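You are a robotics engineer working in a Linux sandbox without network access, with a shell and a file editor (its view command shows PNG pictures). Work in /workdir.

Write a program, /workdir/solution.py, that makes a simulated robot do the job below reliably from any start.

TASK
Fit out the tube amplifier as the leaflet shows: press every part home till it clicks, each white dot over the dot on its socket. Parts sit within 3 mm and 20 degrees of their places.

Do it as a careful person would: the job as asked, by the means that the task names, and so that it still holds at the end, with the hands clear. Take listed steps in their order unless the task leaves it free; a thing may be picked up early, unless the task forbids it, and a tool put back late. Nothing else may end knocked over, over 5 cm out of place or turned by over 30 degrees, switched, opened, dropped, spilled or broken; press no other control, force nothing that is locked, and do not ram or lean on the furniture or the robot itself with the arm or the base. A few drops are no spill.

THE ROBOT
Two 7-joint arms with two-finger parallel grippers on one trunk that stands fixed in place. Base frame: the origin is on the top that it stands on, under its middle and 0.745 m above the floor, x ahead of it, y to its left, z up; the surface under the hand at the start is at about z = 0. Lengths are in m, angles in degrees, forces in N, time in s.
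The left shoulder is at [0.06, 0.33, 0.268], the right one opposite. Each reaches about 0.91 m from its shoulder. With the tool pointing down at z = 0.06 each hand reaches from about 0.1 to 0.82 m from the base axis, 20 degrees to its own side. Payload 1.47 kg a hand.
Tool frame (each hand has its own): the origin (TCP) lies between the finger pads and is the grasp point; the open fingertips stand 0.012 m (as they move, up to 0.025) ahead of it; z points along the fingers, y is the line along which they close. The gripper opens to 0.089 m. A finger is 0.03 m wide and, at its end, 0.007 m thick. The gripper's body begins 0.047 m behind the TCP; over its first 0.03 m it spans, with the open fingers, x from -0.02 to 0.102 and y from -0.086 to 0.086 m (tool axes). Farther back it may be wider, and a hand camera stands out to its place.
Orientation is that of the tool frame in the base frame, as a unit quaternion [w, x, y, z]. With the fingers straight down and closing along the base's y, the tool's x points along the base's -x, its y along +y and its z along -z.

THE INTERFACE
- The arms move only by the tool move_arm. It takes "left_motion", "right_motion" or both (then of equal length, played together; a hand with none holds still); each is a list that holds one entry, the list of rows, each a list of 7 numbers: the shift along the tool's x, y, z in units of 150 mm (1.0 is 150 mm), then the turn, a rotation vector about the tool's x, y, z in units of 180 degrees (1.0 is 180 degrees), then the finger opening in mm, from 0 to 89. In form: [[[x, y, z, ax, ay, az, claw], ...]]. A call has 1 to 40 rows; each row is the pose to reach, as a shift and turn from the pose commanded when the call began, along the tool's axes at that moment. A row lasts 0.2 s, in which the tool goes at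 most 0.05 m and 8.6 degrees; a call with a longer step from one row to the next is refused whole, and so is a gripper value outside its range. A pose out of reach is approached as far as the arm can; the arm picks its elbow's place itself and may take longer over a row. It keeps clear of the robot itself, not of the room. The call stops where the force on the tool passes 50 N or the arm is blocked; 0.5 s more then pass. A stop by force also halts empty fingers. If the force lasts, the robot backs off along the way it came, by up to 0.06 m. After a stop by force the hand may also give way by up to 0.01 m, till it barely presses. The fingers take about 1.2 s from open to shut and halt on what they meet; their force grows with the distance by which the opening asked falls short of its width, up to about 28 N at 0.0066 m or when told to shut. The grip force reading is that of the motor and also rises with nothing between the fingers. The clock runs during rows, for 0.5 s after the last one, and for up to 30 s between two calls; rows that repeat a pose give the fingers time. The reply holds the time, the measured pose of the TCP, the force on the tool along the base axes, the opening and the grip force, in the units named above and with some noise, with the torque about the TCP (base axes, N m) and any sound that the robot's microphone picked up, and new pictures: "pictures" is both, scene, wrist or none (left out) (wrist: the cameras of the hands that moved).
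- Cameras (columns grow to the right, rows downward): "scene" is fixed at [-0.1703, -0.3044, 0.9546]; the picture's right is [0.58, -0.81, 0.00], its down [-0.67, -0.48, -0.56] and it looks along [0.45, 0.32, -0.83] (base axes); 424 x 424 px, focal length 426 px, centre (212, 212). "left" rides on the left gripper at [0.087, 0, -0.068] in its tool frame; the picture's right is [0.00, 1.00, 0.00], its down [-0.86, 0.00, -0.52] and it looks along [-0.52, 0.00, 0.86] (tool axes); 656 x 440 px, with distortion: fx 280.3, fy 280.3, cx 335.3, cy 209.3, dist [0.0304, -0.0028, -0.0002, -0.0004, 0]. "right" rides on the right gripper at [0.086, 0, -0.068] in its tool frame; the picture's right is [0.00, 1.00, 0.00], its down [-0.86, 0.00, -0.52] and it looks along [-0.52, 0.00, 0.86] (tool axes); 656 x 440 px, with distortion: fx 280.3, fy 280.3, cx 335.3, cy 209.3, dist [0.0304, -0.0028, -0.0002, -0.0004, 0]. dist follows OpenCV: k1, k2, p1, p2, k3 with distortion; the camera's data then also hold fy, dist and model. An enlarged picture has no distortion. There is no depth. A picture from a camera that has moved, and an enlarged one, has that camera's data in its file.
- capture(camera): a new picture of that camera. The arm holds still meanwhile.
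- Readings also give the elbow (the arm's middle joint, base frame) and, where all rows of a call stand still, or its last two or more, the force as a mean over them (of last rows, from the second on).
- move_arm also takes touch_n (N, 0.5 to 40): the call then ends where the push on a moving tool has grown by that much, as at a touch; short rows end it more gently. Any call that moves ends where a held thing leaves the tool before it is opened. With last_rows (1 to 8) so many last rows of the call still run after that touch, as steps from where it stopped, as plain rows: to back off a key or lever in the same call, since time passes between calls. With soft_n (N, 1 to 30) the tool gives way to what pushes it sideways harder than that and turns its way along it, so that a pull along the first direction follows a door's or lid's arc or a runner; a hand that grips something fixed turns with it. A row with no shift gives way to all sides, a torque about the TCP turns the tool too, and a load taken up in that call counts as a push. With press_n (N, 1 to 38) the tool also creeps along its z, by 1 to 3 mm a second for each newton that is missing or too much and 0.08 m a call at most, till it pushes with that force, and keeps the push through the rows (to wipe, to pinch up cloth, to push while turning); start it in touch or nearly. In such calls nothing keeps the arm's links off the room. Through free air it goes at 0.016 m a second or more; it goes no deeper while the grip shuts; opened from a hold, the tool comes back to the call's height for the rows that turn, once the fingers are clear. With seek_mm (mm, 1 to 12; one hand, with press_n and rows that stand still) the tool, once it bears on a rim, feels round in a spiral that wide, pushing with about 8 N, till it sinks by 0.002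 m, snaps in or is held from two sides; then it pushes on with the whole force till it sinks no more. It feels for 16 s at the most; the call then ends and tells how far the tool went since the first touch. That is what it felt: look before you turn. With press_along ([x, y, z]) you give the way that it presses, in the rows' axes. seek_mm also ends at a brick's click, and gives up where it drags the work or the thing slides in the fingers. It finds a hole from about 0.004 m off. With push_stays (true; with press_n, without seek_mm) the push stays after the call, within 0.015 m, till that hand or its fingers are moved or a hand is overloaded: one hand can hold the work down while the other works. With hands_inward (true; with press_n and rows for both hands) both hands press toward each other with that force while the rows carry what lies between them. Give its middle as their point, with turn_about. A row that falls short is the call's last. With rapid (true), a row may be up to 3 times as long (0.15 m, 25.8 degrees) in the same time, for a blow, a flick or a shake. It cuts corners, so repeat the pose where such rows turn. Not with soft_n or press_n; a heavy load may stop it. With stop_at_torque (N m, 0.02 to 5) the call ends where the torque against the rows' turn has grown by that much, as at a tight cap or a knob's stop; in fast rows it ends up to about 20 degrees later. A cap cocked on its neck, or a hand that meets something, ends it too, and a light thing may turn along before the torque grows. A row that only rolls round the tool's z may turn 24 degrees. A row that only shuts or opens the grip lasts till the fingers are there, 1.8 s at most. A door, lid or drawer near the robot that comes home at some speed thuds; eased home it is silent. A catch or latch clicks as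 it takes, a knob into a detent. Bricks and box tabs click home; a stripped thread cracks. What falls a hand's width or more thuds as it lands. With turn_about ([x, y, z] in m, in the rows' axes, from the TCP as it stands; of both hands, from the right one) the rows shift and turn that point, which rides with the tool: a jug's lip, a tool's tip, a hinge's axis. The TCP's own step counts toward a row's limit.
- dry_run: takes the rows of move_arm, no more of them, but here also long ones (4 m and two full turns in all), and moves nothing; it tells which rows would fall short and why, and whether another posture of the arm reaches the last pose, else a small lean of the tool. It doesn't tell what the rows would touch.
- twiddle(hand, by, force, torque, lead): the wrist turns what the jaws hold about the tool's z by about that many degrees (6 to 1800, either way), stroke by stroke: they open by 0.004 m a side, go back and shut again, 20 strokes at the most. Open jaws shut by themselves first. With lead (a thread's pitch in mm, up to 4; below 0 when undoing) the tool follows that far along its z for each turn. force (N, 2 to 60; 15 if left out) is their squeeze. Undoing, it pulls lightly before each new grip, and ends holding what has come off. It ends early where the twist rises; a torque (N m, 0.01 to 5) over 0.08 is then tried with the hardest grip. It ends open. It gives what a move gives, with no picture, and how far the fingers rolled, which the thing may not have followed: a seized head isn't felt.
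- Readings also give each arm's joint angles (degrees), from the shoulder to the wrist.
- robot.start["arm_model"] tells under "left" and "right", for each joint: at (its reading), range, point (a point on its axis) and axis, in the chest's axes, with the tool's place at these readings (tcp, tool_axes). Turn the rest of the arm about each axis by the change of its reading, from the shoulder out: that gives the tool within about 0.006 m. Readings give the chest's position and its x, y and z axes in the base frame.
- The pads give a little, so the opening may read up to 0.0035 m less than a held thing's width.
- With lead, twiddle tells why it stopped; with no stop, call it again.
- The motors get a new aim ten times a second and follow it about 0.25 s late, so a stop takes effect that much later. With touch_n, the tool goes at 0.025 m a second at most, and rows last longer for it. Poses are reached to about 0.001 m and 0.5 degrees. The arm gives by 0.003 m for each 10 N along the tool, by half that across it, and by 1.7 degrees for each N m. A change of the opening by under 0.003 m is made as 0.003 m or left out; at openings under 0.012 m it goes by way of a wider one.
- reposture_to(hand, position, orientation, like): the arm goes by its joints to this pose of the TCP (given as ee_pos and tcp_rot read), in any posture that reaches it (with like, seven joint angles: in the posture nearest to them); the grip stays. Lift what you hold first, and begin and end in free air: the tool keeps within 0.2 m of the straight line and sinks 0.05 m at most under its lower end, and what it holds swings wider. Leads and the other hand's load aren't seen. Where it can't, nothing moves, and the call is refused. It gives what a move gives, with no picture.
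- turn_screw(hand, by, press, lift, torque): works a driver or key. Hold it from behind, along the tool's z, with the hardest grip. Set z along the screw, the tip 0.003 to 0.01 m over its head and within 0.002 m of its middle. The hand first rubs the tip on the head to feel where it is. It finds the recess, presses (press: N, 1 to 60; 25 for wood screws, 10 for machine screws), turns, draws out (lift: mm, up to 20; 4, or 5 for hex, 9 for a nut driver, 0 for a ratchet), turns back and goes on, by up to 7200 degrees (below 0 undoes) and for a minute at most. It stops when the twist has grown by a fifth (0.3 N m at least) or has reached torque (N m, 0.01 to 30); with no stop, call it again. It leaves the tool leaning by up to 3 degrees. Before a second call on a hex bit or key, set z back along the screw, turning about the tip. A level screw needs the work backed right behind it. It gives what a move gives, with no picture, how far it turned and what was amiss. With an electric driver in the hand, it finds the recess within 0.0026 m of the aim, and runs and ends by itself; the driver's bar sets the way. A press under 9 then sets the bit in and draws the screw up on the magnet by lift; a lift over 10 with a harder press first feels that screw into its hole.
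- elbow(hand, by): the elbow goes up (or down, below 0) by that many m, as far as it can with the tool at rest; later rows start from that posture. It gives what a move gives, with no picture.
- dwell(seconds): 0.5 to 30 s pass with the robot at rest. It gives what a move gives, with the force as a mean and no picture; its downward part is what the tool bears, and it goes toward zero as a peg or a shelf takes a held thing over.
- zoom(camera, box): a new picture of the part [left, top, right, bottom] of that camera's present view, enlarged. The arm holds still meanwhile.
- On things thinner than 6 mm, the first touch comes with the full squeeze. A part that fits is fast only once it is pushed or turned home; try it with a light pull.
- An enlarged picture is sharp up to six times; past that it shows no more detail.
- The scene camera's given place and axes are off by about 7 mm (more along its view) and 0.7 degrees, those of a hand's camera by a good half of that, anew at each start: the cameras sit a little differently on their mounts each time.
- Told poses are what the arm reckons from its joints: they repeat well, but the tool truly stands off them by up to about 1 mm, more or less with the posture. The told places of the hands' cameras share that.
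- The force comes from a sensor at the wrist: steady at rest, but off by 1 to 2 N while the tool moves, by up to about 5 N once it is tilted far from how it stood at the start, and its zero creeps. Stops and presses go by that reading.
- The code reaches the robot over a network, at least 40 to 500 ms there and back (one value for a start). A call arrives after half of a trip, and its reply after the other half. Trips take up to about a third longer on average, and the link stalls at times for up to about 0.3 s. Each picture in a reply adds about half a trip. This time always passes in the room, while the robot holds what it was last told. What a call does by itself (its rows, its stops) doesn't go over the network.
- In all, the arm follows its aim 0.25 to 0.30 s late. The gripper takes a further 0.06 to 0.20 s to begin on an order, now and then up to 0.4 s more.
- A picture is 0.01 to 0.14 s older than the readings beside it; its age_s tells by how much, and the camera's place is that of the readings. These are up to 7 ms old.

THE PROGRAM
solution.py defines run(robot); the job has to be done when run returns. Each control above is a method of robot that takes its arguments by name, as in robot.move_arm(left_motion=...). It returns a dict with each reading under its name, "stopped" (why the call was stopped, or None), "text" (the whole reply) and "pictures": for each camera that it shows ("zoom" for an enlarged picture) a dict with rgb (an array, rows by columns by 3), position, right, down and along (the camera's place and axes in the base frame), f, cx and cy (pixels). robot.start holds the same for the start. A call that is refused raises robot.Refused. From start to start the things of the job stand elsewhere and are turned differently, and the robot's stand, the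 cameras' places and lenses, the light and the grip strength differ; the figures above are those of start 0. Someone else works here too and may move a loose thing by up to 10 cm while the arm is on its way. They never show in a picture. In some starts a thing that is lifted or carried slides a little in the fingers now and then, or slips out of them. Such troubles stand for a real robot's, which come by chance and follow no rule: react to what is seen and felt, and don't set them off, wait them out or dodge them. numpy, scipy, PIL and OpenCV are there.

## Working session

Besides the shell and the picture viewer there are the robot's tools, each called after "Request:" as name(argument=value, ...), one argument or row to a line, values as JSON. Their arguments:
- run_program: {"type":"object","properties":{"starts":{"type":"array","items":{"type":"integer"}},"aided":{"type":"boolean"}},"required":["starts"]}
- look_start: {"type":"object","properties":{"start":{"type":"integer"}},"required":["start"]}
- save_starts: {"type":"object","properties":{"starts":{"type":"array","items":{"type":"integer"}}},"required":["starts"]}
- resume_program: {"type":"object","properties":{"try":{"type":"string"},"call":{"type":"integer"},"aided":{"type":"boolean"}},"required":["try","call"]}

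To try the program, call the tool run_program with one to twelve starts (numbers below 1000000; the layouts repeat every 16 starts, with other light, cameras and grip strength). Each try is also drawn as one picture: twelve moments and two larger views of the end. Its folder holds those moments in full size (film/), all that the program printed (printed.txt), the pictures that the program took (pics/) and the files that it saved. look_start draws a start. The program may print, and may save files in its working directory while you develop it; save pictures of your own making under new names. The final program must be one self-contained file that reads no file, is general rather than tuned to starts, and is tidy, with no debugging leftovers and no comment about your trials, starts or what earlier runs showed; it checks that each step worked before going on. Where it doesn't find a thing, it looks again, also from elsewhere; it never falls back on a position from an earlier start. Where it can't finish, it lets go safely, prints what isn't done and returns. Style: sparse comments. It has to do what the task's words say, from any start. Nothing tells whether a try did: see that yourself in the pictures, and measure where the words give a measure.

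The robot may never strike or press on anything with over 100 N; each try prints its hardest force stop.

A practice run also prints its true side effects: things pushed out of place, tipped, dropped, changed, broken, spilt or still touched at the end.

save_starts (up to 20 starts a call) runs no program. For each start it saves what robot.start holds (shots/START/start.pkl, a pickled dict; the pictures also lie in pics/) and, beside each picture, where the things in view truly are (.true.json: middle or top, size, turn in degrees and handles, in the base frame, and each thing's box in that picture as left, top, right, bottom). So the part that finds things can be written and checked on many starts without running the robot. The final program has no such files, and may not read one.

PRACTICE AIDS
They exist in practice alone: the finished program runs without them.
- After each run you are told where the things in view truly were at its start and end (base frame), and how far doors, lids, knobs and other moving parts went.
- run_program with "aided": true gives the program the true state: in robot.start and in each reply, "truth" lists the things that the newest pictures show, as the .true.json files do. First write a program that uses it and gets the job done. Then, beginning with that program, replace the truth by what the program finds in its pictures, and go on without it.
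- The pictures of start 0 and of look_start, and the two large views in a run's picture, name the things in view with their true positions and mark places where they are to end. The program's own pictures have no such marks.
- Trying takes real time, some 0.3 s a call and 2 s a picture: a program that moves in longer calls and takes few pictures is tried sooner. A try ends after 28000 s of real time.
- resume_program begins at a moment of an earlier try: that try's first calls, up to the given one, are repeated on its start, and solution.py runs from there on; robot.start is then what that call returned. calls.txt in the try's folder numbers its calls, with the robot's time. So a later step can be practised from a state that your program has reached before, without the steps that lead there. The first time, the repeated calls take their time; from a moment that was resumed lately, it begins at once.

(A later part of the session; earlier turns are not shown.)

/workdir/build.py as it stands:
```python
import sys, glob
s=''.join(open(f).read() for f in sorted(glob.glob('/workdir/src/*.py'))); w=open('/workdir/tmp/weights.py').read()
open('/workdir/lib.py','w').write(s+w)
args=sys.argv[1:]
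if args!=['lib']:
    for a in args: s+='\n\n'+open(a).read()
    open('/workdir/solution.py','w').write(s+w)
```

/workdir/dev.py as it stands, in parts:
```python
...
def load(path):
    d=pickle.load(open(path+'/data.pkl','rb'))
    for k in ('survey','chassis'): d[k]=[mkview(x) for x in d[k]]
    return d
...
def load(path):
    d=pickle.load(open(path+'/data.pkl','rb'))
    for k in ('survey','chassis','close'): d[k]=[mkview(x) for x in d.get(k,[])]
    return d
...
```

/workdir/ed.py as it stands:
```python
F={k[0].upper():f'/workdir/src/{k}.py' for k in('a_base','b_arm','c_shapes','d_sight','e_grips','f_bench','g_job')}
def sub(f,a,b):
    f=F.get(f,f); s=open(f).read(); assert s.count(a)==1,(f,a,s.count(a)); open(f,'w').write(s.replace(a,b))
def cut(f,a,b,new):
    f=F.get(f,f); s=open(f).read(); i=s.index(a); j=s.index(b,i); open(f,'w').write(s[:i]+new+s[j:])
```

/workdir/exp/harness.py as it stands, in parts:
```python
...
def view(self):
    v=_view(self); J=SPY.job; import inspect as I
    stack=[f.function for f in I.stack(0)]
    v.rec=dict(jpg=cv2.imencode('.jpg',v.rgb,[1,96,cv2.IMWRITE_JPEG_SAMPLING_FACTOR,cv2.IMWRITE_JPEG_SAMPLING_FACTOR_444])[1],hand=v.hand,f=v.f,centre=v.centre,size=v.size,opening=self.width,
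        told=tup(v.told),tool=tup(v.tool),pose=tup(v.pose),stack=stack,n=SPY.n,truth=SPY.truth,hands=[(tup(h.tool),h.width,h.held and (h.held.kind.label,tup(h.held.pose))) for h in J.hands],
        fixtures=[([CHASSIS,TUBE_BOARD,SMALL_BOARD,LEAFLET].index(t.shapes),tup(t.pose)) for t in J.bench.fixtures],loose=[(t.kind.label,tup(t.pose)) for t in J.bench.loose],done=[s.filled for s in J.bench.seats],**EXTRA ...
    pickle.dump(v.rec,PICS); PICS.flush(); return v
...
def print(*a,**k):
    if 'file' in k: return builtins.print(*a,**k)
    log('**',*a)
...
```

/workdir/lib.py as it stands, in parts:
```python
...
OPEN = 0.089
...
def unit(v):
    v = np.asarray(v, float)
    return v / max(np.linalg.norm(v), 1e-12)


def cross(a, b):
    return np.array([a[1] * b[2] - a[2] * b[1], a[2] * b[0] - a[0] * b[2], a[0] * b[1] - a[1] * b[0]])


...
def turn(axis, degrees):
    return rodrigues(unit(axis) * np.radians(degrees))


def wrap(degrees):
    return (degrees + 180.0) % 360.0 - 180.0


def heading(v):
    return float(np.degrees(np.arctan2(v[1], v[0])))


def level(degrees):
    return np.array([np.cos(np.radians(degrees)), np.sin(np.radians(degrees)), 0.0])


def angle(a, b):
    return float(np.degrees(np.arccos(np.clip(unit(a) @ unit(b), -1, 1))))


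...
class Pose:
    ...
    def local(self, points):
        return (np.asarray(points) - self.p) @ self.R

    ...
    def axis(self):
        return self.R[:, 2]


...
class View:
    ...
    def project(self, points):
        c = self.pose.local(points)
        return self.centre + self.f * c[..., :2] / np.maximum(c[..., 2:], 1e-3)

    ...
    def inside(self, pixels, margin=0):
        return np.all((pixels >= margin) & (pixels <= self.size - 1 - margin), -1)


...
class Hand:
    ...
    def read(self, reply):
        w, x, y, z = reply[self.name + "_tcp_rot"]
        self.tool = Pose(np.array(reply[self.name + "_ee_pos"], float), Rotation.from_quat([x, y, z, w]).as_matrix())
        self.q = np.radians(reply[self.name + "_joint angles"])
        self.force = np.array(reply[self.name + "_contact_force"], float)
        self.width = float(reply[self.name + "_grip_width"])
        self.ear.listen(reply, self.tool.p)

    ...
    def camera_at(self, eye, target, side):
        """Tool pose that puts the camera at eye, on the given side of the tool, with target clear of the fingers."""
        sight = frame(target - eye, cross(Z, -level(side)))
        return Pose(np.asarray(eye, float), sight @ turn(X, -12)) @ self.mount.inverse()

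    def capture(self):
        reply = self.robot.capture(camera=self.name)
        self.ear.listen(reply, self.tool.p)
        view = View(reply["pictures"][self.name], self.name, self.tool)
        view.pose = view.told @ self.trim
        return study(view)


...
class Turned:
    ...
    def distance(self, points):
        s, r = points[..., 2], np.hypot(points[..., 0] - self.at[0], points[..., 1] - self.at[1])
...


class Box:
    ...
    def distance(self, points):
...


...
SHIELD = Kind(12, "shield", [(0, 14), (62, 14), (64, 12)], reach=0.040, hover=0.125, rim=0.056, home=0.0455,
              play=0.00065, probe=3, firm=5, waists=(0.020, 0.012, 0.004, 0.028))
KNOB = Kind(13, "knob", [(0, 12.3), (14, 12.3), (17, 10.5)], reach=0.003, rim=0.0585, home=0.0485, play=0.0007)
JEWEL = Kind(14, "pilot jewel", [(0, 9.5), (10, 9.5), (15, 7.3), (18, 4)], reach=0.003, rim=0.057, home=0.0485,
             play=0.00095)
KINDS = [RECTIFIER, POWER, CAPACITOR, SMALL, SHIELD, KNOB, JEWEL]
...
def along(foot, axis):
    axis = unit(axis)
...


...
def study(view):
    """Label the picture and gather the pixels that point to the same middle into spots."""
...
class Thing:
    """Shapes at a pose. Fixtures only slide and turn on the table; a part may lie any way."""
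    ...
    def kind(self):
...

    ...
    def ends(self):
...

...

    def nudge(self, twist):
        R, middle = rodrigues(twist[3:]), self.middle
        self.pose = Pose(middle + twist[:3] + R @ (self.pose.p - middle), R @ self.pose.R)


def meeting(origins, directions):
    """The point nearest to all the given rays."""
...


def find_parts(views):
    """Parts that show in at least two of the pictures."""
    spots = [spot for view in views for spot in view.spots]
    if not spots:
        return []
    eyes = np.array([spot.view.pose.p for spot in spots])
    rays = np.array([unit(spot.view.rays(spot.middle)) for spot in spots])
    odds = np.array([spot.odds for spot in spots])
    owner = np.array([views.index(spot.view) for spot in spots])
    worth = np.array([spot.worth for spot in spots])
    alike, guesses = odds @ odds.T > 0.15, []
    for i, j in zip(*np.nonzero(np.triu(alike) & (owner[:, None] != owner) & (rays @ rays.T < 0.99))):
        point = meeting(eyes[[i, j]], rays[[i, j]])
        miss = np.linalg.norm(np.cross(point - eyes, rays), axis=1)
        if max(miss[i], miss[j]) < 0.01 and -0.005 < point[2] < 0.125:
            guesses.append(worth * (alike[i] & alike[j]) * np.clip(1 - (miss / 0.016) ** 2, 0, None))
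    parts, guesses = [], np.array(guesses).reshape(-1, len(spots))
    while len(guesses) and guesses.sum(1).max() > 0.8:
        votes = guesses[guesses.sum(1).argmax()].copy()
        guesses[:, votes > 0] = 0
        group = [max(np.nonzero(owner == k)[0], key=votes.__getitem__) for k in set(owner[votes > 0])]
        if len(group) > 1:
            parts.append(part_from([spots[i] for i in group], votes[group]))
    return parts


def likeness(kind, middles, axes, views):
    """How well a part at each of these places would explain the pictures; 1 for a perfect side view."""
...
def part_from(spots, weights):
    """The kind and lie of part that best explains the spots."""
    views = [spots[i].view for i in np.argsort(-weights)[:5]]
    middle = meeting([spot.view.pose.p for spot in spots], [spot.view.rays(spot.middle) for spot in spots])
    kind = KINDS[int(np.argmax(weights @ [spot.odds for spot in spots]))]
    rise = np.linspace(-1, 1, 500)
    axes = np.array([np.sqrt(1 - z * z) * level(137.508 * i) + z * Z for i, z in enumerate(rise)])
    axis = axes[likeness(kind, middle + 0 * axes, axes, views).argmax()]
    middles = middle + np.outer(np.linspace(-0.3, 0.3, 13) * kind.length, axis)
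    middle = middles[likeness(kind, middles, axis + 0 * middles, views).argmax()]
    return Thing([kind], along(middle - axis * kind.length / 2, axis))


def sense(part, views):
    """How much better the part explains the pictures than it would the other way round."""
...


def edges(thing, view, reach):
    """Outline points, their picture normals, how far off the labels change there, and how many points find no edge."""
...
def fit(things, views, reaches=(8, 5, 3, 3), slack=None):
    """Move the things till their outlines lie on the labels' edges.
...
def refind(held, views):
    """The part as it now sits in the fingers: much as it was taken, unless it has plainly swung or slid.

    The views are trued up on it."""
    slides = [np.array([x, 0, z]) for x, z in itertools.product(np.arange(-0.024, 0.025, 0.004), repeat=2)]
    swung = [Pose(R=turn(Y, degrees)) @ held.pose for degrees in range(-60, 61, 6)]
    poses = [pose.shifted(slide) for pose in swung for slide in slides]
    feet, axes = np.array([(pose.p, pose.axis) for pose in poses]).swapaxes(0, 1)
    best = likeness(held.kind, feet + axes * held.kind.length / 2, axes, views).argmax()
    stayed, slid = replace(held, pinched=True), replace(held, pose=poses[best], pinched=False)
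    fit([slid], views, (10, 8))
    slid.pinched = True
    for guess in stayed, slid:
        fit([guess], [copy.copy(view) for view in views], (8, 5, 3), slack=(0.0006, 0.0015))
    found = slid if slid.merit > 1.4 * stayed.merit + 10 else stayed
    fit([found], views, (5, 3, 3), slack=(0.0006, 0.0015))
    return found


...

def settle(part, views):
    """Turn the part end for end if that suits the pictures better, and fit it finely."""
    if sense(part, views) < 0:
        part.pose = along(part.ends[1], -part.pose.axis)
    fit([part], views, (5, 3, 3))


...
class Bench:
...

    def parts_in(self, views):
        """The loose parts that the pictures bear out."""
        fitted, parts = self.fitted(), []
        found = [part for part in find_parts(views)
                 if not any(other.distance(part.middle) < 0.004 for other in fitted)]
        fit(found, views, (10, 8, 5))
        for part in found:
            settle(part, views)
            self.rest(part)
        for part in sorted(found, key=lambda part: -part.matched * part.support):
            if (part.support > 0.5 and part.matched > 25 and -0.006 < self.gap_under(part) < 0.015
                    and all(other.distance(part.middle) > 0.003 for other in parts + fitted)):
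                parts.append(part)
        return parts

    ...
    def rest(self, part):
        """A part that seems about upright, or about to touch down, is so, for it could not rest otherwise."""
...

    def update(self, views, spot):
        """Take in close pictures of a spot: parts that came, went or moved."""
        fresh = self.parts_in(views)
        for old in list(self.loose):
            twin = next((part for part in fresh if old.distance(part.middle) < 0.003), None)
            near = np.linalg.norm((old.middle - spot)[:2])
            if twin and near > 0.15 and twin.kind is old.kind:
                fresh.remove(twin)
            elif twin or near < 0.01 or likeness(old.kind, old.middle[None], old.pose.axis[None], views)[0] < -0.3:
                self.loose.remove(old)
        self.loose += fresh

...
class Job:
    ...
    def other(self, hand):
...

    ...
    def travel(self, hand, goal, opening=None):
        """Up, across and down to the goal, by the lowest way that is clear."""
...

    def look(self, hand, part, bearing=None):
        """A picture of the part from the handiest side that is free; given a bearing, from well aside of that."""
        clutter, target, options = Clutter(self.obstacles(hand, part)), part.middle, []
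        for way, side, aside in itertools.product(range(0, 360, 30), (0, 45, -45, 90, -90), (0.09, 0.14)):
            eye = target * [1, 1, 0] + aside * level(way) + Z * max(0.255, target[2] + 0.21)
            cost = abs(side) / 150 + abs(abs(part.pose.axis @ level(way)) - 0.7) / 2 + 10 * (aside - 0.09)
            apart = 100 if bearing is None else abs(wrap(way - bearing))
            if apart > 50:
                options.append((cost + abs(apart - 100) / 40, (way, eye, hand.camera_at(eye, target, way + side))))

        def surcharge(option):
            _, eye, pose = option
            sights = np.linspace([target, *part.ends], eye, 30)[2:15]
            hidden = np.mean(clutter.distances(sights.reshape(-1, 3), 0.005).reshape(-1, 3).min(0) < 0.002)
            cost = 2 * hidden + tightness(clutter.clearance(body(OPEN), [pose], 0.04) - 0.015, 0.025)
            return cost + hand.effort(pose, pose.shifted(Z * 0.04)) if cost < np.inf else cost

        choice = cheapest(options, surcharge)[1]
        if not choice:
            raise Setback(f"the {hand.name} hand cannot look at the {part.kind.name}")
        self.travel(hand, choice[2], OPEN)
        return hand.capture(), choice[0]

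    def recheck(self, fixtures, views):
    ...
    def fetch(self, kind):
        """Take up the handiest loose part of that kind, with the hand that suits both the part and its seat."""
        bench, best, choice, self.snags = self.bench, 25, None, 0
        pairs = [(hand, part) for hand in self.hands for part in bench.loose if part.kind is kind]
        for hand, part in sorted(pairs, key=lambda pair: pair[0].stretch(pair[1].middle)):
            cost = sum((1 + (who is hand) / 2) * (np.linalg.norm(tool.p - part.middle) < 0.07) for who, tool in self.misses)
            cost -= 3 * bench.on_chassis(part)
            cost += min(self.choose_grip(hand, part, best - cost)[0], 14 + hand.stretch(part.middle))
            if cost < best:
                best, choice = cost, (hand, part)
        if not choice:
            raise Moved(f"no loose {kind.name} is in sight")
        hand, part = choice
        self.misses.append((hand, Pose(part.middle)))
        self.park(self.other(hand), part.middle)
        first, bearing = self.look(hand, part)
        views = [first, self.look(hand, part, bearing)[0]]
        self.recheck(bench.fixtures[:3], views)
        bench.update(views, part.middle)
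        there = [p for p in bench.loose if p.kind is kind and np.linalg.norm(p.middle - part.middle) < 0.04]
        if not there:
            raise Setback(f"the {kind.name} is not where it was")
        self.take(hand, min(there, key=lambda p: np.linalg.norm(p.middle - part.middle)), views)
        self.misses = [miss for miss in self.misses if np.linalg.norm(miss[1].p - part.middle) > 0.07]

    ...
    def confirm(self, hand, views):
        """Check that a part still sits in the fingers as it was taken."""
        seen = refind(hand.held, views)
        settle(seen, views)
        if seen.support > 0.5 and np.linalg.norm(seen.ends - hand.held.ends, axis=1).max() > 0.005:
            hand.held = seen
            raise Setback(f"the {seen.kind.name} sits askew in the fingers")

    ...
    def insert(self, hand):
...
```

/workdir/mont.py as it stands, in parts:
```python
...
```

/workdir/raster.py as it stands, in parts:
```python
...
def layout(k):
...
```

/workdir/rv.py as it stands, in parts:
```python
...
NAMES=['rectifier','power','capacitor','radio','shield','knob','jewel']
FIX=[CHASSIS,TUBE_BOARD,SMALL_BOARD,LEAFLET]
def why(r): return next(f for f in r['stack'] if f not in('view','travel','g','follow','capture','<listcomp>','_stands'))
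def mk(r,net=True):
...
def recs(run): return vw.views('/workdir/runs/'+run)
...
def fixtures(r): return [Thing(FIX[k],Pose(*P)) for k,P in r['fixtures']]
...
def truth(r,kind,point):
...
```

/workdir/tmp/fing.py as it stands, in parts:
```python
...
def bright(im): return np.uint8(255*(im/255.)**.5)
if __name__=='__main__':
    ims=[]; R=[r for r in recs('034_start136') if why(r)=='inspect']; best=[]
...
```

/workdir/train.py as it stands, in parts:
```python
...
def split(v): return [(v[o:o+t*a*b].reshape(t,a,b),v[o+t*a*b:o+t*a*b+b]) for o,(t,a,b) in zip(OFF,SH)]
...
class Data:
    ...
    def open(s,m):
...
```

```bash
cd /workdir && export OMP_NUM_THREADS=1 && python3 build.py lib && (python3 tmp/ev34.py '034*' look > tmp/ev_look.txt 2>&1 &  python3 tmp/ev34.py '034*' hand > tmp/ev_hand.txt 2>&1; wait); cat tmp/ev_look.txt; echo; cat tmp/ev_hand.txt
```

```text
128 428 capacitor as  err 6.5 tilt 90 est 73  sense 1.03 sup 0.88 
128 820 MISSING shield 180 True
128 826 shield as  err 5.3 tilt 90 est 81  sense 0.10 sup 0.97 main
128 1531 MISSING shield 180 False
129 258 MISSING small tube 90 False
129 459 MISSING capacitor 0 True
129 518 capacitor as  err 4.9 tilt 90 est 76  sense 0.97 sup 0.90 main
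130 528 capacitor as  err 5.4 tilt 90 est 101  sense 0.90 sup 0.81 main
131 106 MISSING power tube 0 True
131 106 MISSING power tube 91 False
131 456 capacitor as  err 5.9 tilt 90 est 70  sense 0.87 sup 0.90 main
132 44 rectifier tube as  err 3.5 tilt 87 est 105  sense 0.82 sup 0.85 main
132 760 MISSING capacitor 0 True
132 1679 knob as  err 2.3 tilt 87 est 27  sense 0.91 sup 0.98 main
134 599 capacitor as  err 7.5 tilt 90 est 68  sense 1.08 sup 0.93 main
135 45 MISSING rectifier tube 87 True
135 259 power tube as  err 4.0 tilt 91 est 100  sense 0.69 sup 0.77 main
135 595 capacitor as  err 3.6 tilt 90 est 90  sense 0.82 sup 0.87 main
136 346 MISSING power tube 91 False
136 762 shield as  err 4.6 tilt 91 est 107  sense 0.09 sup 0.95 
136 876 shield as  err 9.1 tilt 90 est 110  sense 0.08 sup 0.96 main
137 1093 knob as  err 1.7 tilt 87 est 94 FLIP sense 0.11 sup 0.98 
137 1130 knob as  err 3.6 tilt 87 est 0  sense 0.70 sup 0.86 
137 1523 pilot jewel as  err 3.2 tilt 0 est 20  sense 1.33 sup 0.98 
139 347 power tube as  err 5.0 tilt 91 est 100  sense 0.79 sup 0.83 main
139 669 small tube as  err 3.7 tilt 90 est 98  sense 0.93 sup 0.94 main
139 717 shield as  err 2.9 tilt 90 est 90 FLIP sense 0.04 sup 0.98 
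139 813 shield as  err 2.3 tilt 89 est 93 FLIP sense 0.05 sup 0.95 main
140 114 MISSING power tube 91 True
140 114 MISSING power tube 91 False
140 536 shield as  err 7.3 tilt 90 est 106  sense 0.51 sup 0.92 
140 627 shield as  err 2.3 tilt 90 est 87 FLIP sense 0.32 sup 0.88 
140 706 shield as  err 3.0 tilt 90 est 85 FLIP sense 0.31 sup 0.87 
140 764 MISSING shield 90 False
143 511 MISSING small tube 90 True
('look', 'capacitor') 25 mean [2.4 4.3 0. ] sd [1.7 6.  0. ] max [ 7.5 22.2  0. ]
('look', 'knob') 36 mean [1.3 2.3 0. ] sd [0.5 9.8 0. ] max [ 2.4 59.6  0. ]
('look', 'power tube') 46 mean [1.8 2.2 0. ] sd [0.9 2.4 0. ] max [5.  9.4 0. ]
('look', 'rectifier tube') 11 mean [1.5 2.8 0. ] sd [0.7 4.8 0. ] max [ 3.5 17.9  0. ]
('look', 'shield') 34 mean [1.8 2.2 0. ] sd [1.6 3.6 0.2] max [ 9.1 19.9  1. ]
('look', 'small tube') 60 mean [1.7 3.3 0. ] sd [0.7 2.6 0. ] max [3.7 9.4 0. ]
('missing', np.False_) 6
('missing', np.True_) 7

128 693 pass_over shield FLIPPED sense -0.44 sup 0.60
128 703 inspect shield FLIPPED sense -0.55 sup 0.84
128 712 inspect shield FLIPPED sense -0.54 sup 0.71
128 732 inspect shield FLIPPED sense -0.63 sup 0.64
128 752 inspect shield FLIPPED sense -0.43 sup 0.82
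128 772 inspect shield FLIPPED sense -0.39 sup 0.68
128 792 inspect shield FLIPPED sense -0.54 sup 0.75
128 839 pass_over shield FLIPPED sense -0.58 sup 0.72
129 337 pass_over power tube nominal [-2.1  0.9 -7.   5.9] est [-4.2  1.4  0.5  0.5] 0.65 66
129 473 inspect capacitor nominal [-1.   0.1 -0.3  0.1] est [-0.1 -0.   3.   0.3] 0.7 240
129 604 pass_over small tube  sense -0.04 sup 0.65
129 687 pass_over small tube  sense 0.09 sup 0.32
130 317 pass_over power tube nominal [-0.2 -1.1 -0.5  0.9] est [-4.3 -1.8 -0.5  1.1] 0.68 69
130 436 inspect capacitor nominal [-0.2 -0.  -0.1  0.1] est [0.  0.2 2.5 0.4] 0.77 277
130 687 pass_over small tube  sense 0.05 sup 0.85
130 745 pass_over small tube  sense 0.05 sup 0.71
131 329 inspect power tube nominal [-0.9 -0.1  0.2  0.1] est [0.1 0.4 3.6 0.7] 0.51 238
131 344 inspect power tube nominal [-1.  -0.   0.2  0.1] est [0.1 0.1 3.3 0.3] 0.59 263
131 611 pass_over small tube  sense -0.05 sup 0.74
131 690 pass_over small tube  sense -0.04 sup 0.72
131 700 inspect small tube nominal [0.  1.8 0.  3.1] est [0.5 0.4 3.5 1.6] 0.74 102
131 773 pass_over small tube  sense -0.09 sup 0.65
131 783 inspect small tube nominal [-0.6  0.8 -2.3  1. ] est [-0.2 -0.1  3.   0.4] 0.68 99
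131 915 inspect shield nominal [-0.7 -0.2  1.1  0.3] est [-0.5  0.2  2.9  0.4] 0.79 149
131 974 inspect shield nominal [ 0.4 -0.5  1.8  0.9] est [-0.5  0.1  3.5  1. ] 0.71 135
132 345 inspect power tube nominal [ 1.4  0.3 -7.4  1.9] est [ 0.2 -0.3 -4.   0.7] 0.69 313
132 384 inspect power tube nominal [-0.2 -0.4 -4.8  0.9] est [ 0.2 -0.7 -3.9  1.2] 0.7 302
132 426 inspect power tube nominal [-0.7 -0.2 -3.8  0.1] est [ 0.2 -0.2 -2.8  0.7] 0.73 320
132 458 inspect power tube nominal [ 3.  -0.6 -9.7  3.1] est [ 1.3 -0.7 -5.1  1.8] 0.6 275
132 510 pass_over capacitor nominal [-2.  -0.4  1.8  2. ] est [-4.1  0.3  0.9  1.2] 0.62 75
132 617 pass_over capacitor nominal [-1.8  0.4  0.3  0.9] est [-4.5  0.8  0.2  0.2] 0.55 73
132 627 inspect capacitor nominal [-0.7 -0.1 -1.5  0.6] est [-0.1 -0.3 -2.5  0.2] 0.68 266
132 659 inspect capacitor nominal [-0.2  0.2 -2.2  0.1] est [-0.4  0.1 -2.5  0.2] 0.75 285
132 692 inspect capacitor nominal [-0.   0.5 -2.2  0.6] est [-0.   0.2 -2.8  0.3] 0.76 302
132 722 inspect capacitor nominal [ 0.  -0.4 -4.1  0.3] est [-0.4  0.  -3.6  0.3] 0.79 294
132 898 pass_over capacitor nominal [-2.2  0.4  0.9  0. ] est [-4.1  0.3  1.2  0.6] 0.72 81
132 958 pass_over capacitor nominal [ 0.9  0.4 -2.1  1.9] est [-4.6  1.3  0.6  0.6] 0.81 92
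132 1033 pass_over small tube  sense -0.10 sup 0.39
132 1235 pass_over small tube  sense 0.04 sup 0.74
134 350 inspect power tube nominal [ 0.3  0.  -3.9  0.3] est [ 0.5 -0.3 -2.6  0.8] 0.67 315
134 683 pass_over small tube  sense 0.02 sup 0.72
134 740 pass_over small tube  sense -0.00 sup 0.48
135 166 inspect power tube nominal [ 0.4 -0.7 -5.6  0.4] est [ 0.2 -0.1 -2.6  0.2] 0.63 316
135 700 pass_over small tube  sense 0.06 sup 0.62
136 577 pass_over small tube  sense 0.01 sup 0.60
136 635 pass_over small tube  sense 0.05 sup 0.71
136 714 pass_over small tube  sense 0.03 sup 0.88
137 705 pass_over small tube  sense 0.03 sup 0.90
139 566 pass_over small tube  sense 0.08 sup 0.73
139 768 pass_over small tube  sense 0.04 sup 0.67
140 561 inspect small tube nominal [-0.8  1.7 -0.5  3. ] est [-0.   0.2 -2.6  1.6] 0.78 80
140 610 pass_over small tube  sense -0.09 sup 0.82
140 649 inspect small tube nominal [-1.  -2.   0.4  2.9] est [ 0.3 -1.4 -2.6  2.8] 0.72 78
143 524 pass_over small tube  sense 0.03 sup 0.40
143 524 pass_over small tube nominal [ -3.4   0.2 -11.1  15.5] est [ -3.    0.2 -10.4  14.9] 0.4 10
143 534 inspect small tube nominal [-1.6 -5.9 -3.4  8.3] est [ 0.8 -0.9 -2.8  7.3] 0.56 73
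('inspect', 'capacitor') 32 mean [ 0.  -0.  -0.5  0.6  2.9] sd [0.3 0.4 1.6 0.4 0.4] max [0.7 0.9 3.6 1.6 3.6]
('inspect', 'power tube') 59 mean [ 0.  -0.  -0.9  0.5  2.4] sd [0.4 0.3 1.6 0.4 0.2] max [1.3 0.7 5.1 1.8 2.8]
('inspect', 'rectifier tube') 13 mean [ 0.1 -0.  -1.1  0.6  3. ] sd [0.3 0.6 0.8 0.5 0.2] max [0.7 1.4 2.5 2.  3.5]
('inspect', 'shield') 39 mean [0.1 0.  0.9 1.  3.4] sd [0.6 0.4 1.2 0.5 0.5] max [1.6 1.9 3.5 2.2 4.4]
('inspect', 'small tube') 38 mean [ 0.2  0.  -0.2  1.9  2.4] sd [0.6 0.8 1.5 2.2 0.6] max [ 1.2  2.3  3.5 12.7  3.4]
('pass_over', 'capacitor') 34 mean [-1.3  0.3 -0.   1.4  3.6] sd [1.7 0.8 1.1 0.9 0.5] max [4.6 2.1 3.4 4.2 4.3]
('pass_over', 'power tube') 39 mean [-1.4  0.3  0.1  1.1  2.2] sd [1.3 0.8 0.9 0.6 0.3] max [4.3 1.8 2.  2.7 2.7]
('pass_over', 'rectifier tube') 13 mean [-1.   0.7 -0.1  1.4  2.1] sd [1.6 1.  1.3 0.8 0.3] max [3.5 2.5 2.  3.5 2.5]
('pass_over', 'shield') 40 mean [ 0.2 -0.  -0.5  1.4  3.1] sd [1.3 0.8 0.8 0.8 0.4] max [2.8 2.4 2.8 4.9 3.8]
('pass_over', 'small tube') 37 mean [ 0.3 -0.1 -0.3  3.2  0.4] sd [1.6 0.6 1.9 2.8 0.5] max [ 3.7  1.4 10.4 14.9  1.6]
```

```bash
cd /workdir && export OMP_NUM_THREADS=1 && cat > tmp/e14.py <<'EOF'
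import sys; sys.path.insert(0,'/workdir')
from ed import *
sub('D','''def settle(part, views):
    """Turn the part end for end if that suits the pictures better, and fit it finely."""
    if sense(part, views) < 0:''','''def settle(part, views, doubt=0.0):
    """Turn the part end for end if that suits the pictures better by more than doubt, and fit it finely."""
    if sense(part, views) < -doubt:''')
sub('G','''        seen = refind(hand.held, views)
        settle(seen, views)
''','''        seen = refind(hand.held, views)
''')
sub('D','''    fit([found], views, (5, 3, 3), slack=(0.0006, 0.0015))
    return found''','''    if sense(found, views) < -0.25:
        found.invert()
    fit([found], views, (5, 3, 3), slack=(0.0006, 0.0015))
    return found''')
cut('D','def settle(part','    fit([part], views, (5, 3, 3))','@@@')
s=open(F['D']).read(); s=s[:s.index('@@@')].rstrip()+'\n'; open(F['D'],'w').write(s)
sub('D','''    def nudge(self, twist):''','''    def invert(self):
        self.pose = along(self.ends[1], -self.pose.axis)

    def nudge(self, twist):''')
sub('D','-0.005 < point[2] < 0.125','-0.03 < point[2] < 0.15')
sub('D','''    middles = middle + np.outer(np.linspace(-0.3, 0.3, 13) * kind.length, axis)
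    middle = middles[likeness(kind, middles, axis + 0 * middles, views).argmax()]
''','''    depth = unit(sum(unit(view.pose.p - middle) for view in views))
    middles = np.array([middle + slide * kind.length * axis + nearer * depth
                        for slide in np.linspace(-0.3, 0.3, 13) for nearer in np.linspace(-0.018, 0.018, 7)])
    middle = middles[likeness(kind, middles, axis + 0 * middles, views).argmax()]
''')
sub('F','''    def parts_in(self, views):
        """The loose parts that the pictures bear out."""
        fitted, parts = self.fitted(), []
        found = [part for part in find_parts(views)
                 if not any(other.distance(part.middle) < 0.004 for other in fitted)]
        fit(found, views, (10, 8, 5))
        for part in found:
            settle(part, views)
            self.rest(part)
''','''    def parts_in(self, views, expected=()):
        """The loose parts that the pictures bear out."""
        fitted, parts = self.fitted(), []
        found = [part for part in find_parts(views) + [replace(part) for part in expected]
                 if not any(other.distance(part.middle) < 0.004 for other in fitted)]
        for part in found:
            fit([part], views, (10, 8, 5))
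            if sense(part, views) < 0:
                part.invert()
            fit([part], views, (5, 3, 3))
            self.rest(part)
''')
sub('F','''        fresh = self.parts_in(views)
''','''        fresh = self.parts_in(views, [old for old in self.loose if np.linalg.norm((old.middle - spot)[:2]) < 0.15])
''')
sub('G','''    def look(self, hand, part, bearing=None):
        """A picture of the part from the handiest side that is free; given a bearing, from well aside of that."""
''','''    def look(self, hand, part, first=None):
        """A picture of the part from the handiest side that is free; given a first one, from well aside of that."""
''')
sub('G','''            apart = 100 if bearing is None else abs(wrap(way - bearing))
            if apart > 50:
                options.append((cost + abs(apart - 100) / 40, (way, eye, hand.camera_at(eye, target, way + side))))

        def surcharge(option):
            _, eye, pose = option
''','''            if first:
                apart = abs(wrap(way - heading(first.pose.p - target)))
                around = angle(*(cross(part.pose.axis, place - target) for place in (eye, first.pose.p)))
                cost += abs(apart - 130) / 80 + max(0, 30 - min(around, 180 - around)) / 15 if apart > 50 else np.inf
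            options.append((cost, (eye, hand.camera_at(eye, target, way + side))))

        def surcharge(option):
            eye, pose = option
''')
sub('G','''        self.travel(hand, choice[2], OPEN)
        return hand.capture(), choice[0]
''','''        self.travel(hand, choice[1], OPEN)
        return hand.capture()
''')
sub('G','''        first, bearing = self.look(hand, part)
        views = [first, self.look(hand, part, bearing)[0]]
''','''        views = [self.look(hand, part)]
        views.append(self.look(hand, part, views[0]))
''')
EOF
python3 tmp/e14.py && python3 build.py lib && python3 tmp/kn.py
```

```text
44 [('131', 1135, 87), ('132', 1559, 87), ('132', 1684, 87), ('132', 1752, 87), ('137', 1081, 87), ('137', 1098, 87), ('137', 1134, 87), ('137', 1152, 87), ('137', 1170, 87), ('137', 1321, 87), ('143', 1168, 33), ('143', 1184, 33), ('143', 1200, 33)]
```

View /workdir/tmp/o.png

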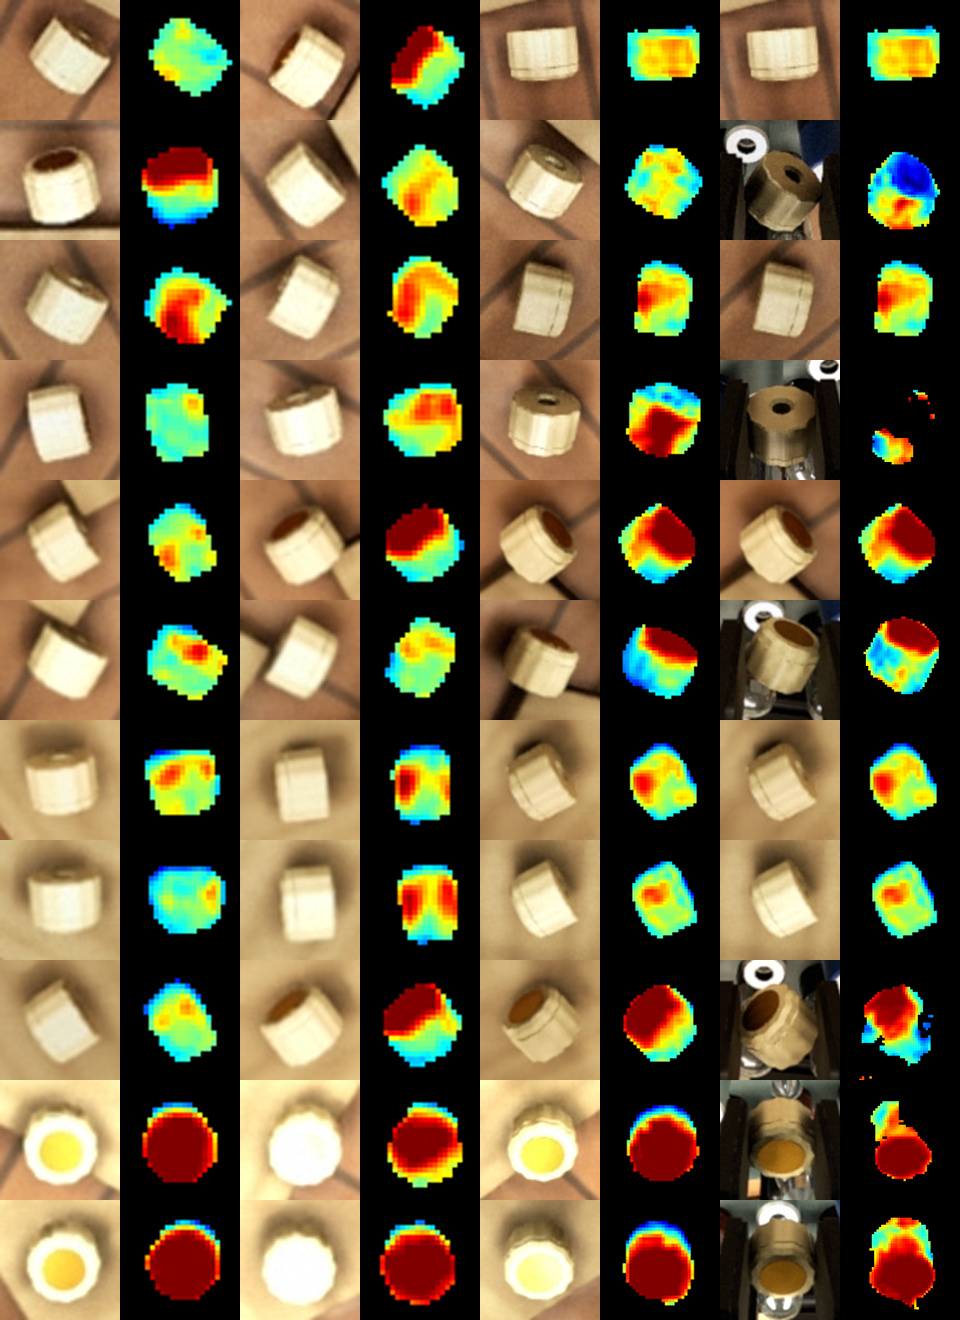

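```bash
cd /workdir && export OMP_NUM_THREADS=1 && cat > tmp/sn.py <<'EOF'
"""per-view sense at the true pose against facing"""
import sys; sys.path.insert(0,'/workdir'); sys.path.insert(0,'/workdir/tmp')
from rv import *
from raster import layout
import glob,collections
S=collections.defaultdict(list)
for d in sorted(glob.glob('/workdir/runs/034*')):
    run=d.split('/')[-1]; n=int(run.split('start')[-1]); lab=layout(n%16)[1]
    for r in recs(run):
        if why(r) not in('look','take'): continue
        v=None
        for kd,Q in lab:
            if kd not in (SHIELD,KNOB,JEWEL) or angle(Q.axis,Z)<60: continue
            p=Thing([kd],Q); t=truth(r,kd,p.middle)
            if not t or np.linalg.norm(p.middle-t['centre'])>.002: continue
            v0=mk(r,False); D=np.linalg.norm(v0.pose.p-p.middle)
            if D>.36 or not v0.inside(v0.project(p.ends),25).all() or v0.pose.local(p.middle)[2]<.05: continue
            v=v or mk(r); fit([p],[v],(5,3))
            if p.support<.7 or p.matched<12: continue
            S[kd.name].append((unit(v.pose.p-p.middle)@Q.axis,D,sense(p,[v]),n))
pickle.dump(dict(S),open('/workdir/tmp/sn.pkl','wb'))
for k,v in S.items():
    v=np.array(v); print(k)
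    for lo,hi in zip([-1,-.6,-.45,-.3,-.15,0,.15,.3,.45,.6],[-.6,-.45,-.3,-.15,0,.15,.3,.45,.6,1]):
        for near in (1,0):
            m=v[(v[:,0]>=lo)&(v[:,0]<hi)&((v[:,1]<.2)==near)]
            if len(m): print('  %.2f..%.2f %s n %d mean %.2f sd %.2f min %.2f'%(lo,hi,'near' if near else 'far ',len(m),m[:,2].mean(),m[:,2].std(),m[:,2].min()), [int(x) for x in m[m[:,2]<0,3]])
EOF
time python3 tmp/sn.py
```

```text
shield
  -1.00..-0.60 near n 11 mean 0.38 sd 0.06 min 0.29 []
  -1.00..-0.60 far  n 24 mean 0.40 sd 0.09 min 0.09 []
  -0.60..-0.45 near n 15 mean 0.33 sd 0.09 min 0.08 []
  -0.60..-0.45 far  n 25 mean 0.42 sd 0.09 min 0.20 []
  -0.45..-0.30 near n 11 mean 0.17 sd 0.14 min -0.04 [139, 139]
  -0.45..-0.30 far  n 34 mean 0.30 sd 0.13 min 0.06 []
  -0.30..-0.15 near n 3 mean 0.01 sd 0.18 min -0.21 [140]
  -0.30..-0.15 far  n 43 mean 0.13 sd 0.14 min -0.19 [128, 132, 139, 140, 140, 140, 140]
  -0.15..0.00 near n 3 mean 0.09 sd 0.07 min 0.01 []
  -0.15..0.00 far  n 28 mean 0.05 sd 0.13 min -0.23 [132, 132, 135, 136, 136, 139, 140, 140, 143]
  0.00..0.15 near n 1 mean 0.11 sd 0.00 min 0.11 []
  0.00..0.15 far  n 21 mean 0.09 sd 0.08 min -0.09 [131, 139, 139]
  0.15..0.30 near n 3 mean 0.08 sd 0.11 min -0.03 [132]
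  0.15..0.30 far  n 46 mean 0.11 sd 0.17 min -0.29 [130, 132, 132, 132, 134, 136, 136, 139, 139, 140, 140, 140]
  0.30..0.45 near n 3 mean 0.22 sd 0.10 min 0.14 []
  0.30..0.45 far  n 28 mean 0.23 sd 0.16 min -0.19 [130, 136, 137, 140]
  0.45..0.60 near n 8 mean 0.27 sd 0.09 min 0.14 []
  0.45..0.60 far  n 33 mean 0.34 sd 0.10 min -0.03 [131]
  0.60..1.00 near n 3 mean 0.30 sd 0.06 min 0.21 []
  0.60..1.00 far  n 37 mean 0.31 sd 0.16 min -0.08 [139, 139]
knob
  -1.00..-0.60 far  n 5 mean 0.48 sd 0.18 min 0.17 []
  -0.60..-0.45 near n 1 mean 0.52 sd 0.00 min 0.52 []
  -0.60..-0.45 far  n 6 mean 0.21 sd 0.19 min 0.05 []
  -0.45..-0.30 near n 1 mean -0.04 sd 0.00 min -0.04 [132]
  -0.45..-0.30 far  n 3 mean 0.21 sd 0.10 min 0.08 []
  -0.30..-0.15 far  n 5 mean 0.01 sd 0.07 min -0.11 [132, 137]
  -0.15..0.00 near n 1 mean 0.08 sd 0.00 min 0.08 []
  -0.15..0.00 far  n 6 mean 0.03 sd 0.02 min 0.00 []
  0.00..0.15 far  n 1 mean 0.04 sd 0.00 min 0.04 []
  0.15..0.30 near n 1 mean 0.54 sd 0.00 min 0.54 []
  0.15..0.30 far  n 4 mean 0.35 sd 0.08 min 0.26 []
  0.30..0.45 near n 1 mean 0.60 sd 0.00 min 0.60 []
  0.30..0.45 far  n 2 mean 0.70 sd 0.03 min 0.68 []
real	0m30.857s
user	0m29.792s
sys	0m0.923s
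```

```bash
cd /workdir && export OMP_NUM_THREADS=1 && cat > tmp/kn2.py <<'EOF'
"""collect look pairs with knobs / jewels near the aim"""
import sys; sys.path.insert(0,'/workdir'); sys.path.insert(0,'/workdir/tmp')
from rv import *
import glob
out=[]
for d in sorted(glob.glob('/workdir/runs/03[034]*')):
    run=d.split('/')[-1]; R=list(recs(run))
    for a,b in zip(R,R[1:]):
        if why(a)!='look' or why(b)!='look' or b['n']-a['n']>8 or a['fixtures'][0][1][0][0]!=b['fixtures'][0][1][0][0]: continue
        V=[mk(a,False),mk(b,False)]; aim=meeting([v.pose.p for v in V],[v.pose.R@turn(X,12)@Z for v in V]); ch=fixtures(b)[0]
        T=[(k,t) for k in (KNOB,JEWEL) for t in b['truth'] if NAMES[k.label-8] in t['name'] and np.linalg.norm(aim-t['centre'])<.1 and ch.distance(np.array(t['centre'])*[1,1,0]+Z*.02)>0]
        T=[(k,t) for k,t in T if t['tilt']>5 or np.linalg.norm(aim-t['centre'])<.02]
        if not T: continue
        V=[study(v) for v in V]
        for v in V: v.rgb=None; v.r=None
        import zlib
        for v in V: v.odds=(zlib.compress(v.odds.tobytes(),1),v.odds.shape)
        out.append((run,b['n'],V,[(k.label,t) for k,t in T],b['fixtures']))
pickle.dump(out,open('/workdir/tmp/kn2.pkl','wb')); print(len(out))
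EOF
time python3 tmp/kn2.py; ls -la tmp/kn2.pkl
```

```text
234
-rw-r--r-- 1 agent agent 123615150 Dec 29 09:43 tmp/kn2.pkl
real	0m52.539s
user	0m50.326s
sys	0m1.894s
```

```bash
cd /workdir && export OMP_NUM_THREADS=1 && cat > tmp/kn3.py <<'EOF'
import sys; sys.path.insert(0,'/workdir'); sys.path.insert(0,'/workdir/tmp')
from rv import *
import zlib,collections
def cases():
    for run,n,V,T,fx in pickle.load(open('/workdir/tmp/kn2.pkl','rb')):
        for v in V: v.odds=np.frombuffer(zlib.decompress(v.odds[0]),np.uint8).reshape(v.odds[1])
        yield run,n,V,[(KINDS[k-8],t) for k,t in T],[Thing(FIX[k],Pose(*P)) for k,P in fx]
        for v in V: v.odds=None
def misfit(p,V):
    o=[edges(p,v,4) for v in V]; off=np.concatenate([x[2] for x in o]); return np.sqrt(np.mean(np.minimum(off**2,9))) if len(off) else 9
if __name__=='__main__':
    S=collections.defaultdict(list)
    for run,n,V,T,fx in cases():
        P=find_parts(V)
        for k,t in T:
            p=min(P,key=lambda p:np.linalg.norm(p.middle-t['centre']),default=None)
            if not p or np.linalg.norm(p.middle-t['centre'])>.02 or p.kind is not k: print('miss',run,n,k.name,t['tilt']); continue
            res=[]
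            for axes in ([Z],[level(a) for a in range(0,360,10)]):
                axes=np.array(axes); L=likeness(k,p.middle+0*axes,axes,V); a=axes[L.argmax()]; q=Thing([k],along(p.middle-a*k.length/2,a))
                q.freedom=lambda a=a: np.eye(6)[:,[0,1,2,5]]*[.005,.005,.005,.25]
                fit([q],V,(8,5,3,3)); res+=[likeness(k,q.middle[None],q.pose.axis[None],V)[0],misfit(q,V)]
            fit([p],V,(10,8,5,5,3,3))
            cl='up' if t['tilt']<10 else 'lean' if t['tilt']<60 else 'side' if t['tilt']<120 else 'down'
            S[k.name,cl].append([*res,abs(p.tilt-t['tilt']),int(run.split('start')[1]),n])
    np.set_printoptions(precision=2)
    for k,v in sorted(S.items()):
        v=np.array(v); print(k,len(v),'[Lup Mup Lside Mside dtilt]'); print('   mean',v.mean(0)[:5],'min',v.min(0)[:5],'max',v.max(0)[:5]); d=np.c_[v[:,0]-v[:,2],v[:,1]-v[:,3]]; print('   dL,dM pct',np.percentile(d,[0,5,50,95,100],axis=0).T.tolist().__repr__()[:0],np.percentile(d,[0,5,50,95,100],axis=0).T)
        for r in v[v[:,4]>20]: print('      ',r)
EOF
time python3 tmp/kn3.py
```

```text
('knob', 'down') 2 [Lup Mup Lside Mside dtilt]
   mean [0.05 0.87 0.71 1.59 8.75] min [0.02 0.7  0.69 1.55 7.52] max [0.08 1.05 0.73 1.62 9.97]
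   dL,dM pct  [[-0.67 -0.67 -0.66 -0.65 -0.65]
 [-0.93 -0.9  -0.71 -0.52 -0.5 ]]
('knob', 'lean') 6 [Lup Mup Lside Mside dtilt]
   mean [1.25 1.   0.68 1.45 4.79] min [1.2  0.9  0.64 1.16 1.64] max [1.28 1.19 0.71 1.72 7.73]
   dL,dM pct  [[ 0.5   0.51  0.58  0.63  0.63]
 [-0.78 -0.73 -0.4  -0.27 -0.26]]
('knob', 'side') 156 [Lup Mup Lside Mside dtilt]
   mean [ 0.7   1.36  0.87  0.87 12.68] min [0.43 0.74 0.64 0.51 0.01] max [ 0.99  1.85  1.22  2.03 86.27]
   dL,dM pct  [[-0.43 -0.31 -0.17  0.02  0.2 ]
 [-0.41 -0.17  0.53  0.93  1.12]]
       [   0.75    1.31    0.74    1.14   58.     84.   1224.  ]
       [   0.59    1.62    0.75    0.79   25.18   84.   1420.  ]
       [  0.73   1.44   0.72   1.33  36.4  105.   493.  ]
       [  0.81   1.19   0.92   0.72  24.11 105.   802.  ]
       [  0.69   1.77   0.68   0.95  75.28 105.   852.  ]
       [  0.61   1.74   0.68   0.69  71.1  105.   880.  ]
       [  0.82   1.38   0.8    1.18  58.01 110.   201.  ]
       [  0.7    1.53   0.79   1.56  26.96 110.   201.  ]
       [  0.72   1.58   0.86   1.1   25.33 110.   247.  ]
       [  0.69   1.53   0.7    0.98  52.73 110.   339.  ]
       [  0.71   1.38   0.71   1.78  62.2  110.   370.  ]
       [  0.57   1.67   0.64   2.03  20.4  110.   442.  ]
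       [  0.63   1.72   0.75   0.9   41.36 110.   554.  ]
       [  0.76   1.52   0.72   0.98  57.16 110.   813.  ]
       [  0.65   1.6    0.73   0.7   24.35 116.   171.  ]
       [  0.58   1.61   0.74   1.81  38.7  116.   278.  ]
       [  0.7    1.54   0.7    0.84  86.27 116.   409.  ]
       [  0.49   1.5    0.71   0.68  44.81 116.   441.  ]
       [  0.61   1.46   0.83   1.67  45.22 116.   750.  ]
       [  0.66   1.5    0.69   1.8   24.72  97.   415.  ]
       [  0.75   1.57   0.78   1.62  59.03  97.   665.  ]
       [  0.68   1.85   0.75   1.05  56.92  99.   230.  ]
       [  0.65   1.37   0.71   1.14  20.08  99.   258.  ]
       [  0.79   1.21   0.73   1.33  41.38  99.   286.  ]
       [  0.85   1.16   0.84   0.88  72.91  99.   688.  ]
       [  0.81   1.31   0.76   1.43  67.55  99.   716.  ]
       [  0.99   0.9    0.8    0.81  77.99  99.   789.  ]
       [  0.71   1.11   0.78   0.94  69.03  99.   853.  ]
       [  0.74   1.27   0.9    0.69  23.47  99.   894.  ]
       [   0.83    1.47    0.72    0.83   60.89  132.   1679.  ]
       [   0.79    1.37    0.76    0.95   83.16  137.   1130.  ]
('knob', 'up') 96 [Lup Mup Lside Mside dtilt]
   mean [1.25 0.71 0.7  1.51 5.54] min [0.94 0.42 0.6  1.22 0.39] max [ 1.36  1.28  0.76  1.82 36.87]
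   dL,dM pct  [[ 0.25  0.46  0.56  0.62  0.65]
 [-1.19 -1.1  -0.84 -0.4   0.06]]
       [  1.21   0.96   0.75   1.65  36.87 109.   499.  ]
('pilot jewel', 'up') 11 [Lup Mup Lside Mside dtilt]
   mean [ 0.89  0.91  0.4   1.08 19.42] min [0.85 0.6  0.35 0.95 2.62] max [ 0.95  1.27  0.47  1.27 31.54]
   dL,dM pct  [[ 0.38  0.42  0.5   0.54  0.55]
 [-0.57 -0.52 -0.27  0.24  0.3 ]]
       [  0.85   1.19   0.47   1.18  31.54 101.   644.  ]
       [  0.9    0.89   0.39   1.17  22.08 101.   667.  ]
       [  0.86   1.27   0.36   0.97  24.67 110.   116.  ]
       [  0.87   1.19   0.35   1.01  26.99 110.   238.  ]
       [  0.85   1.09   0.36   1.    28.86 110.   433.  ]
       [   0.87    0.7     0.41    1.27   21.63  137.   1523.  ]
real	0m21.400s
user	0m21.206s
sys	0m0.143s
```

```bash
cd /workdir && export OMP_NUM_THREADS=1 && python3 - <<'EOF'
import sys; sys.path.insert(0,'/workdir')
from rv import *
from raster import layout
import collections
S=collections.defaultdict(collections.Counter)
for k in range(16):
    for kd,Q in layout(k)[1]: S[kd.name][round(angle(Q.axis,Z))]+=1
for k,v in S.items(): print(k,dict(v))
import glob
S=collections.defaultdict(collections.Counter)
for d in sorted(glob.glob('/workdir/runs/03[034]*')):
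    seen=set()
    for r in recs(d.split('/')[-1]):
        if why(r)!='look': continue
        for t in r['truth']:
            key=(t['name'],tuple(np.round(t['centre'],2)))
            if key in seen or t['centre'][2]>.04: continue
            seen.add(key)
            for n in NAMES:
                if n in t['name'] and 'board' not in t['name']: S[n][t['tilt']]+=1
for k,v in S.items(): print(k,dict(v))
EOF
```

```text
power tube {0: 13, 90: 3, 91: 36, 92: 7, 89: 1, 93: 1, 94: 1, 99: 1, 102: 1}
rectifier tube {87: 15, 82: 1}
capacitor {90: 29, 0: 2, 103: 1}
small tube {90: 41, 113: 1, 66: 1, 108: 1, 89: 1, 117: 2, 70: 1}
shield {89: 7, 90: 35, 91: 3, 101: 1, 109: 1, 76: 1}
knob {0: 41, 34: 1, 33: 3, 87: 3}
pilot jewel {0: 15, 90: 1}
power {90: 7, 91: 86, 92: 17, 89: 3, 93: 3, 94: 2, 99: 1, 102: 2}
rectifier {87: 36, 82: 2}
capacitor {90: 71, 103: 4}
radio {90: 128, 113: 3, 117: 4, 70: 2, 66: 2, 108: 2, 89: 2}
shield {90: 137, 89: 15, 91: 7, 101: 3, 109: 2, 76: 2}
knob {0: 107, 31: 1, 87: 79, 180: 2, 33: 2, 34: 1, 32: 1}
jewel {0: 17, 90: 1}
```

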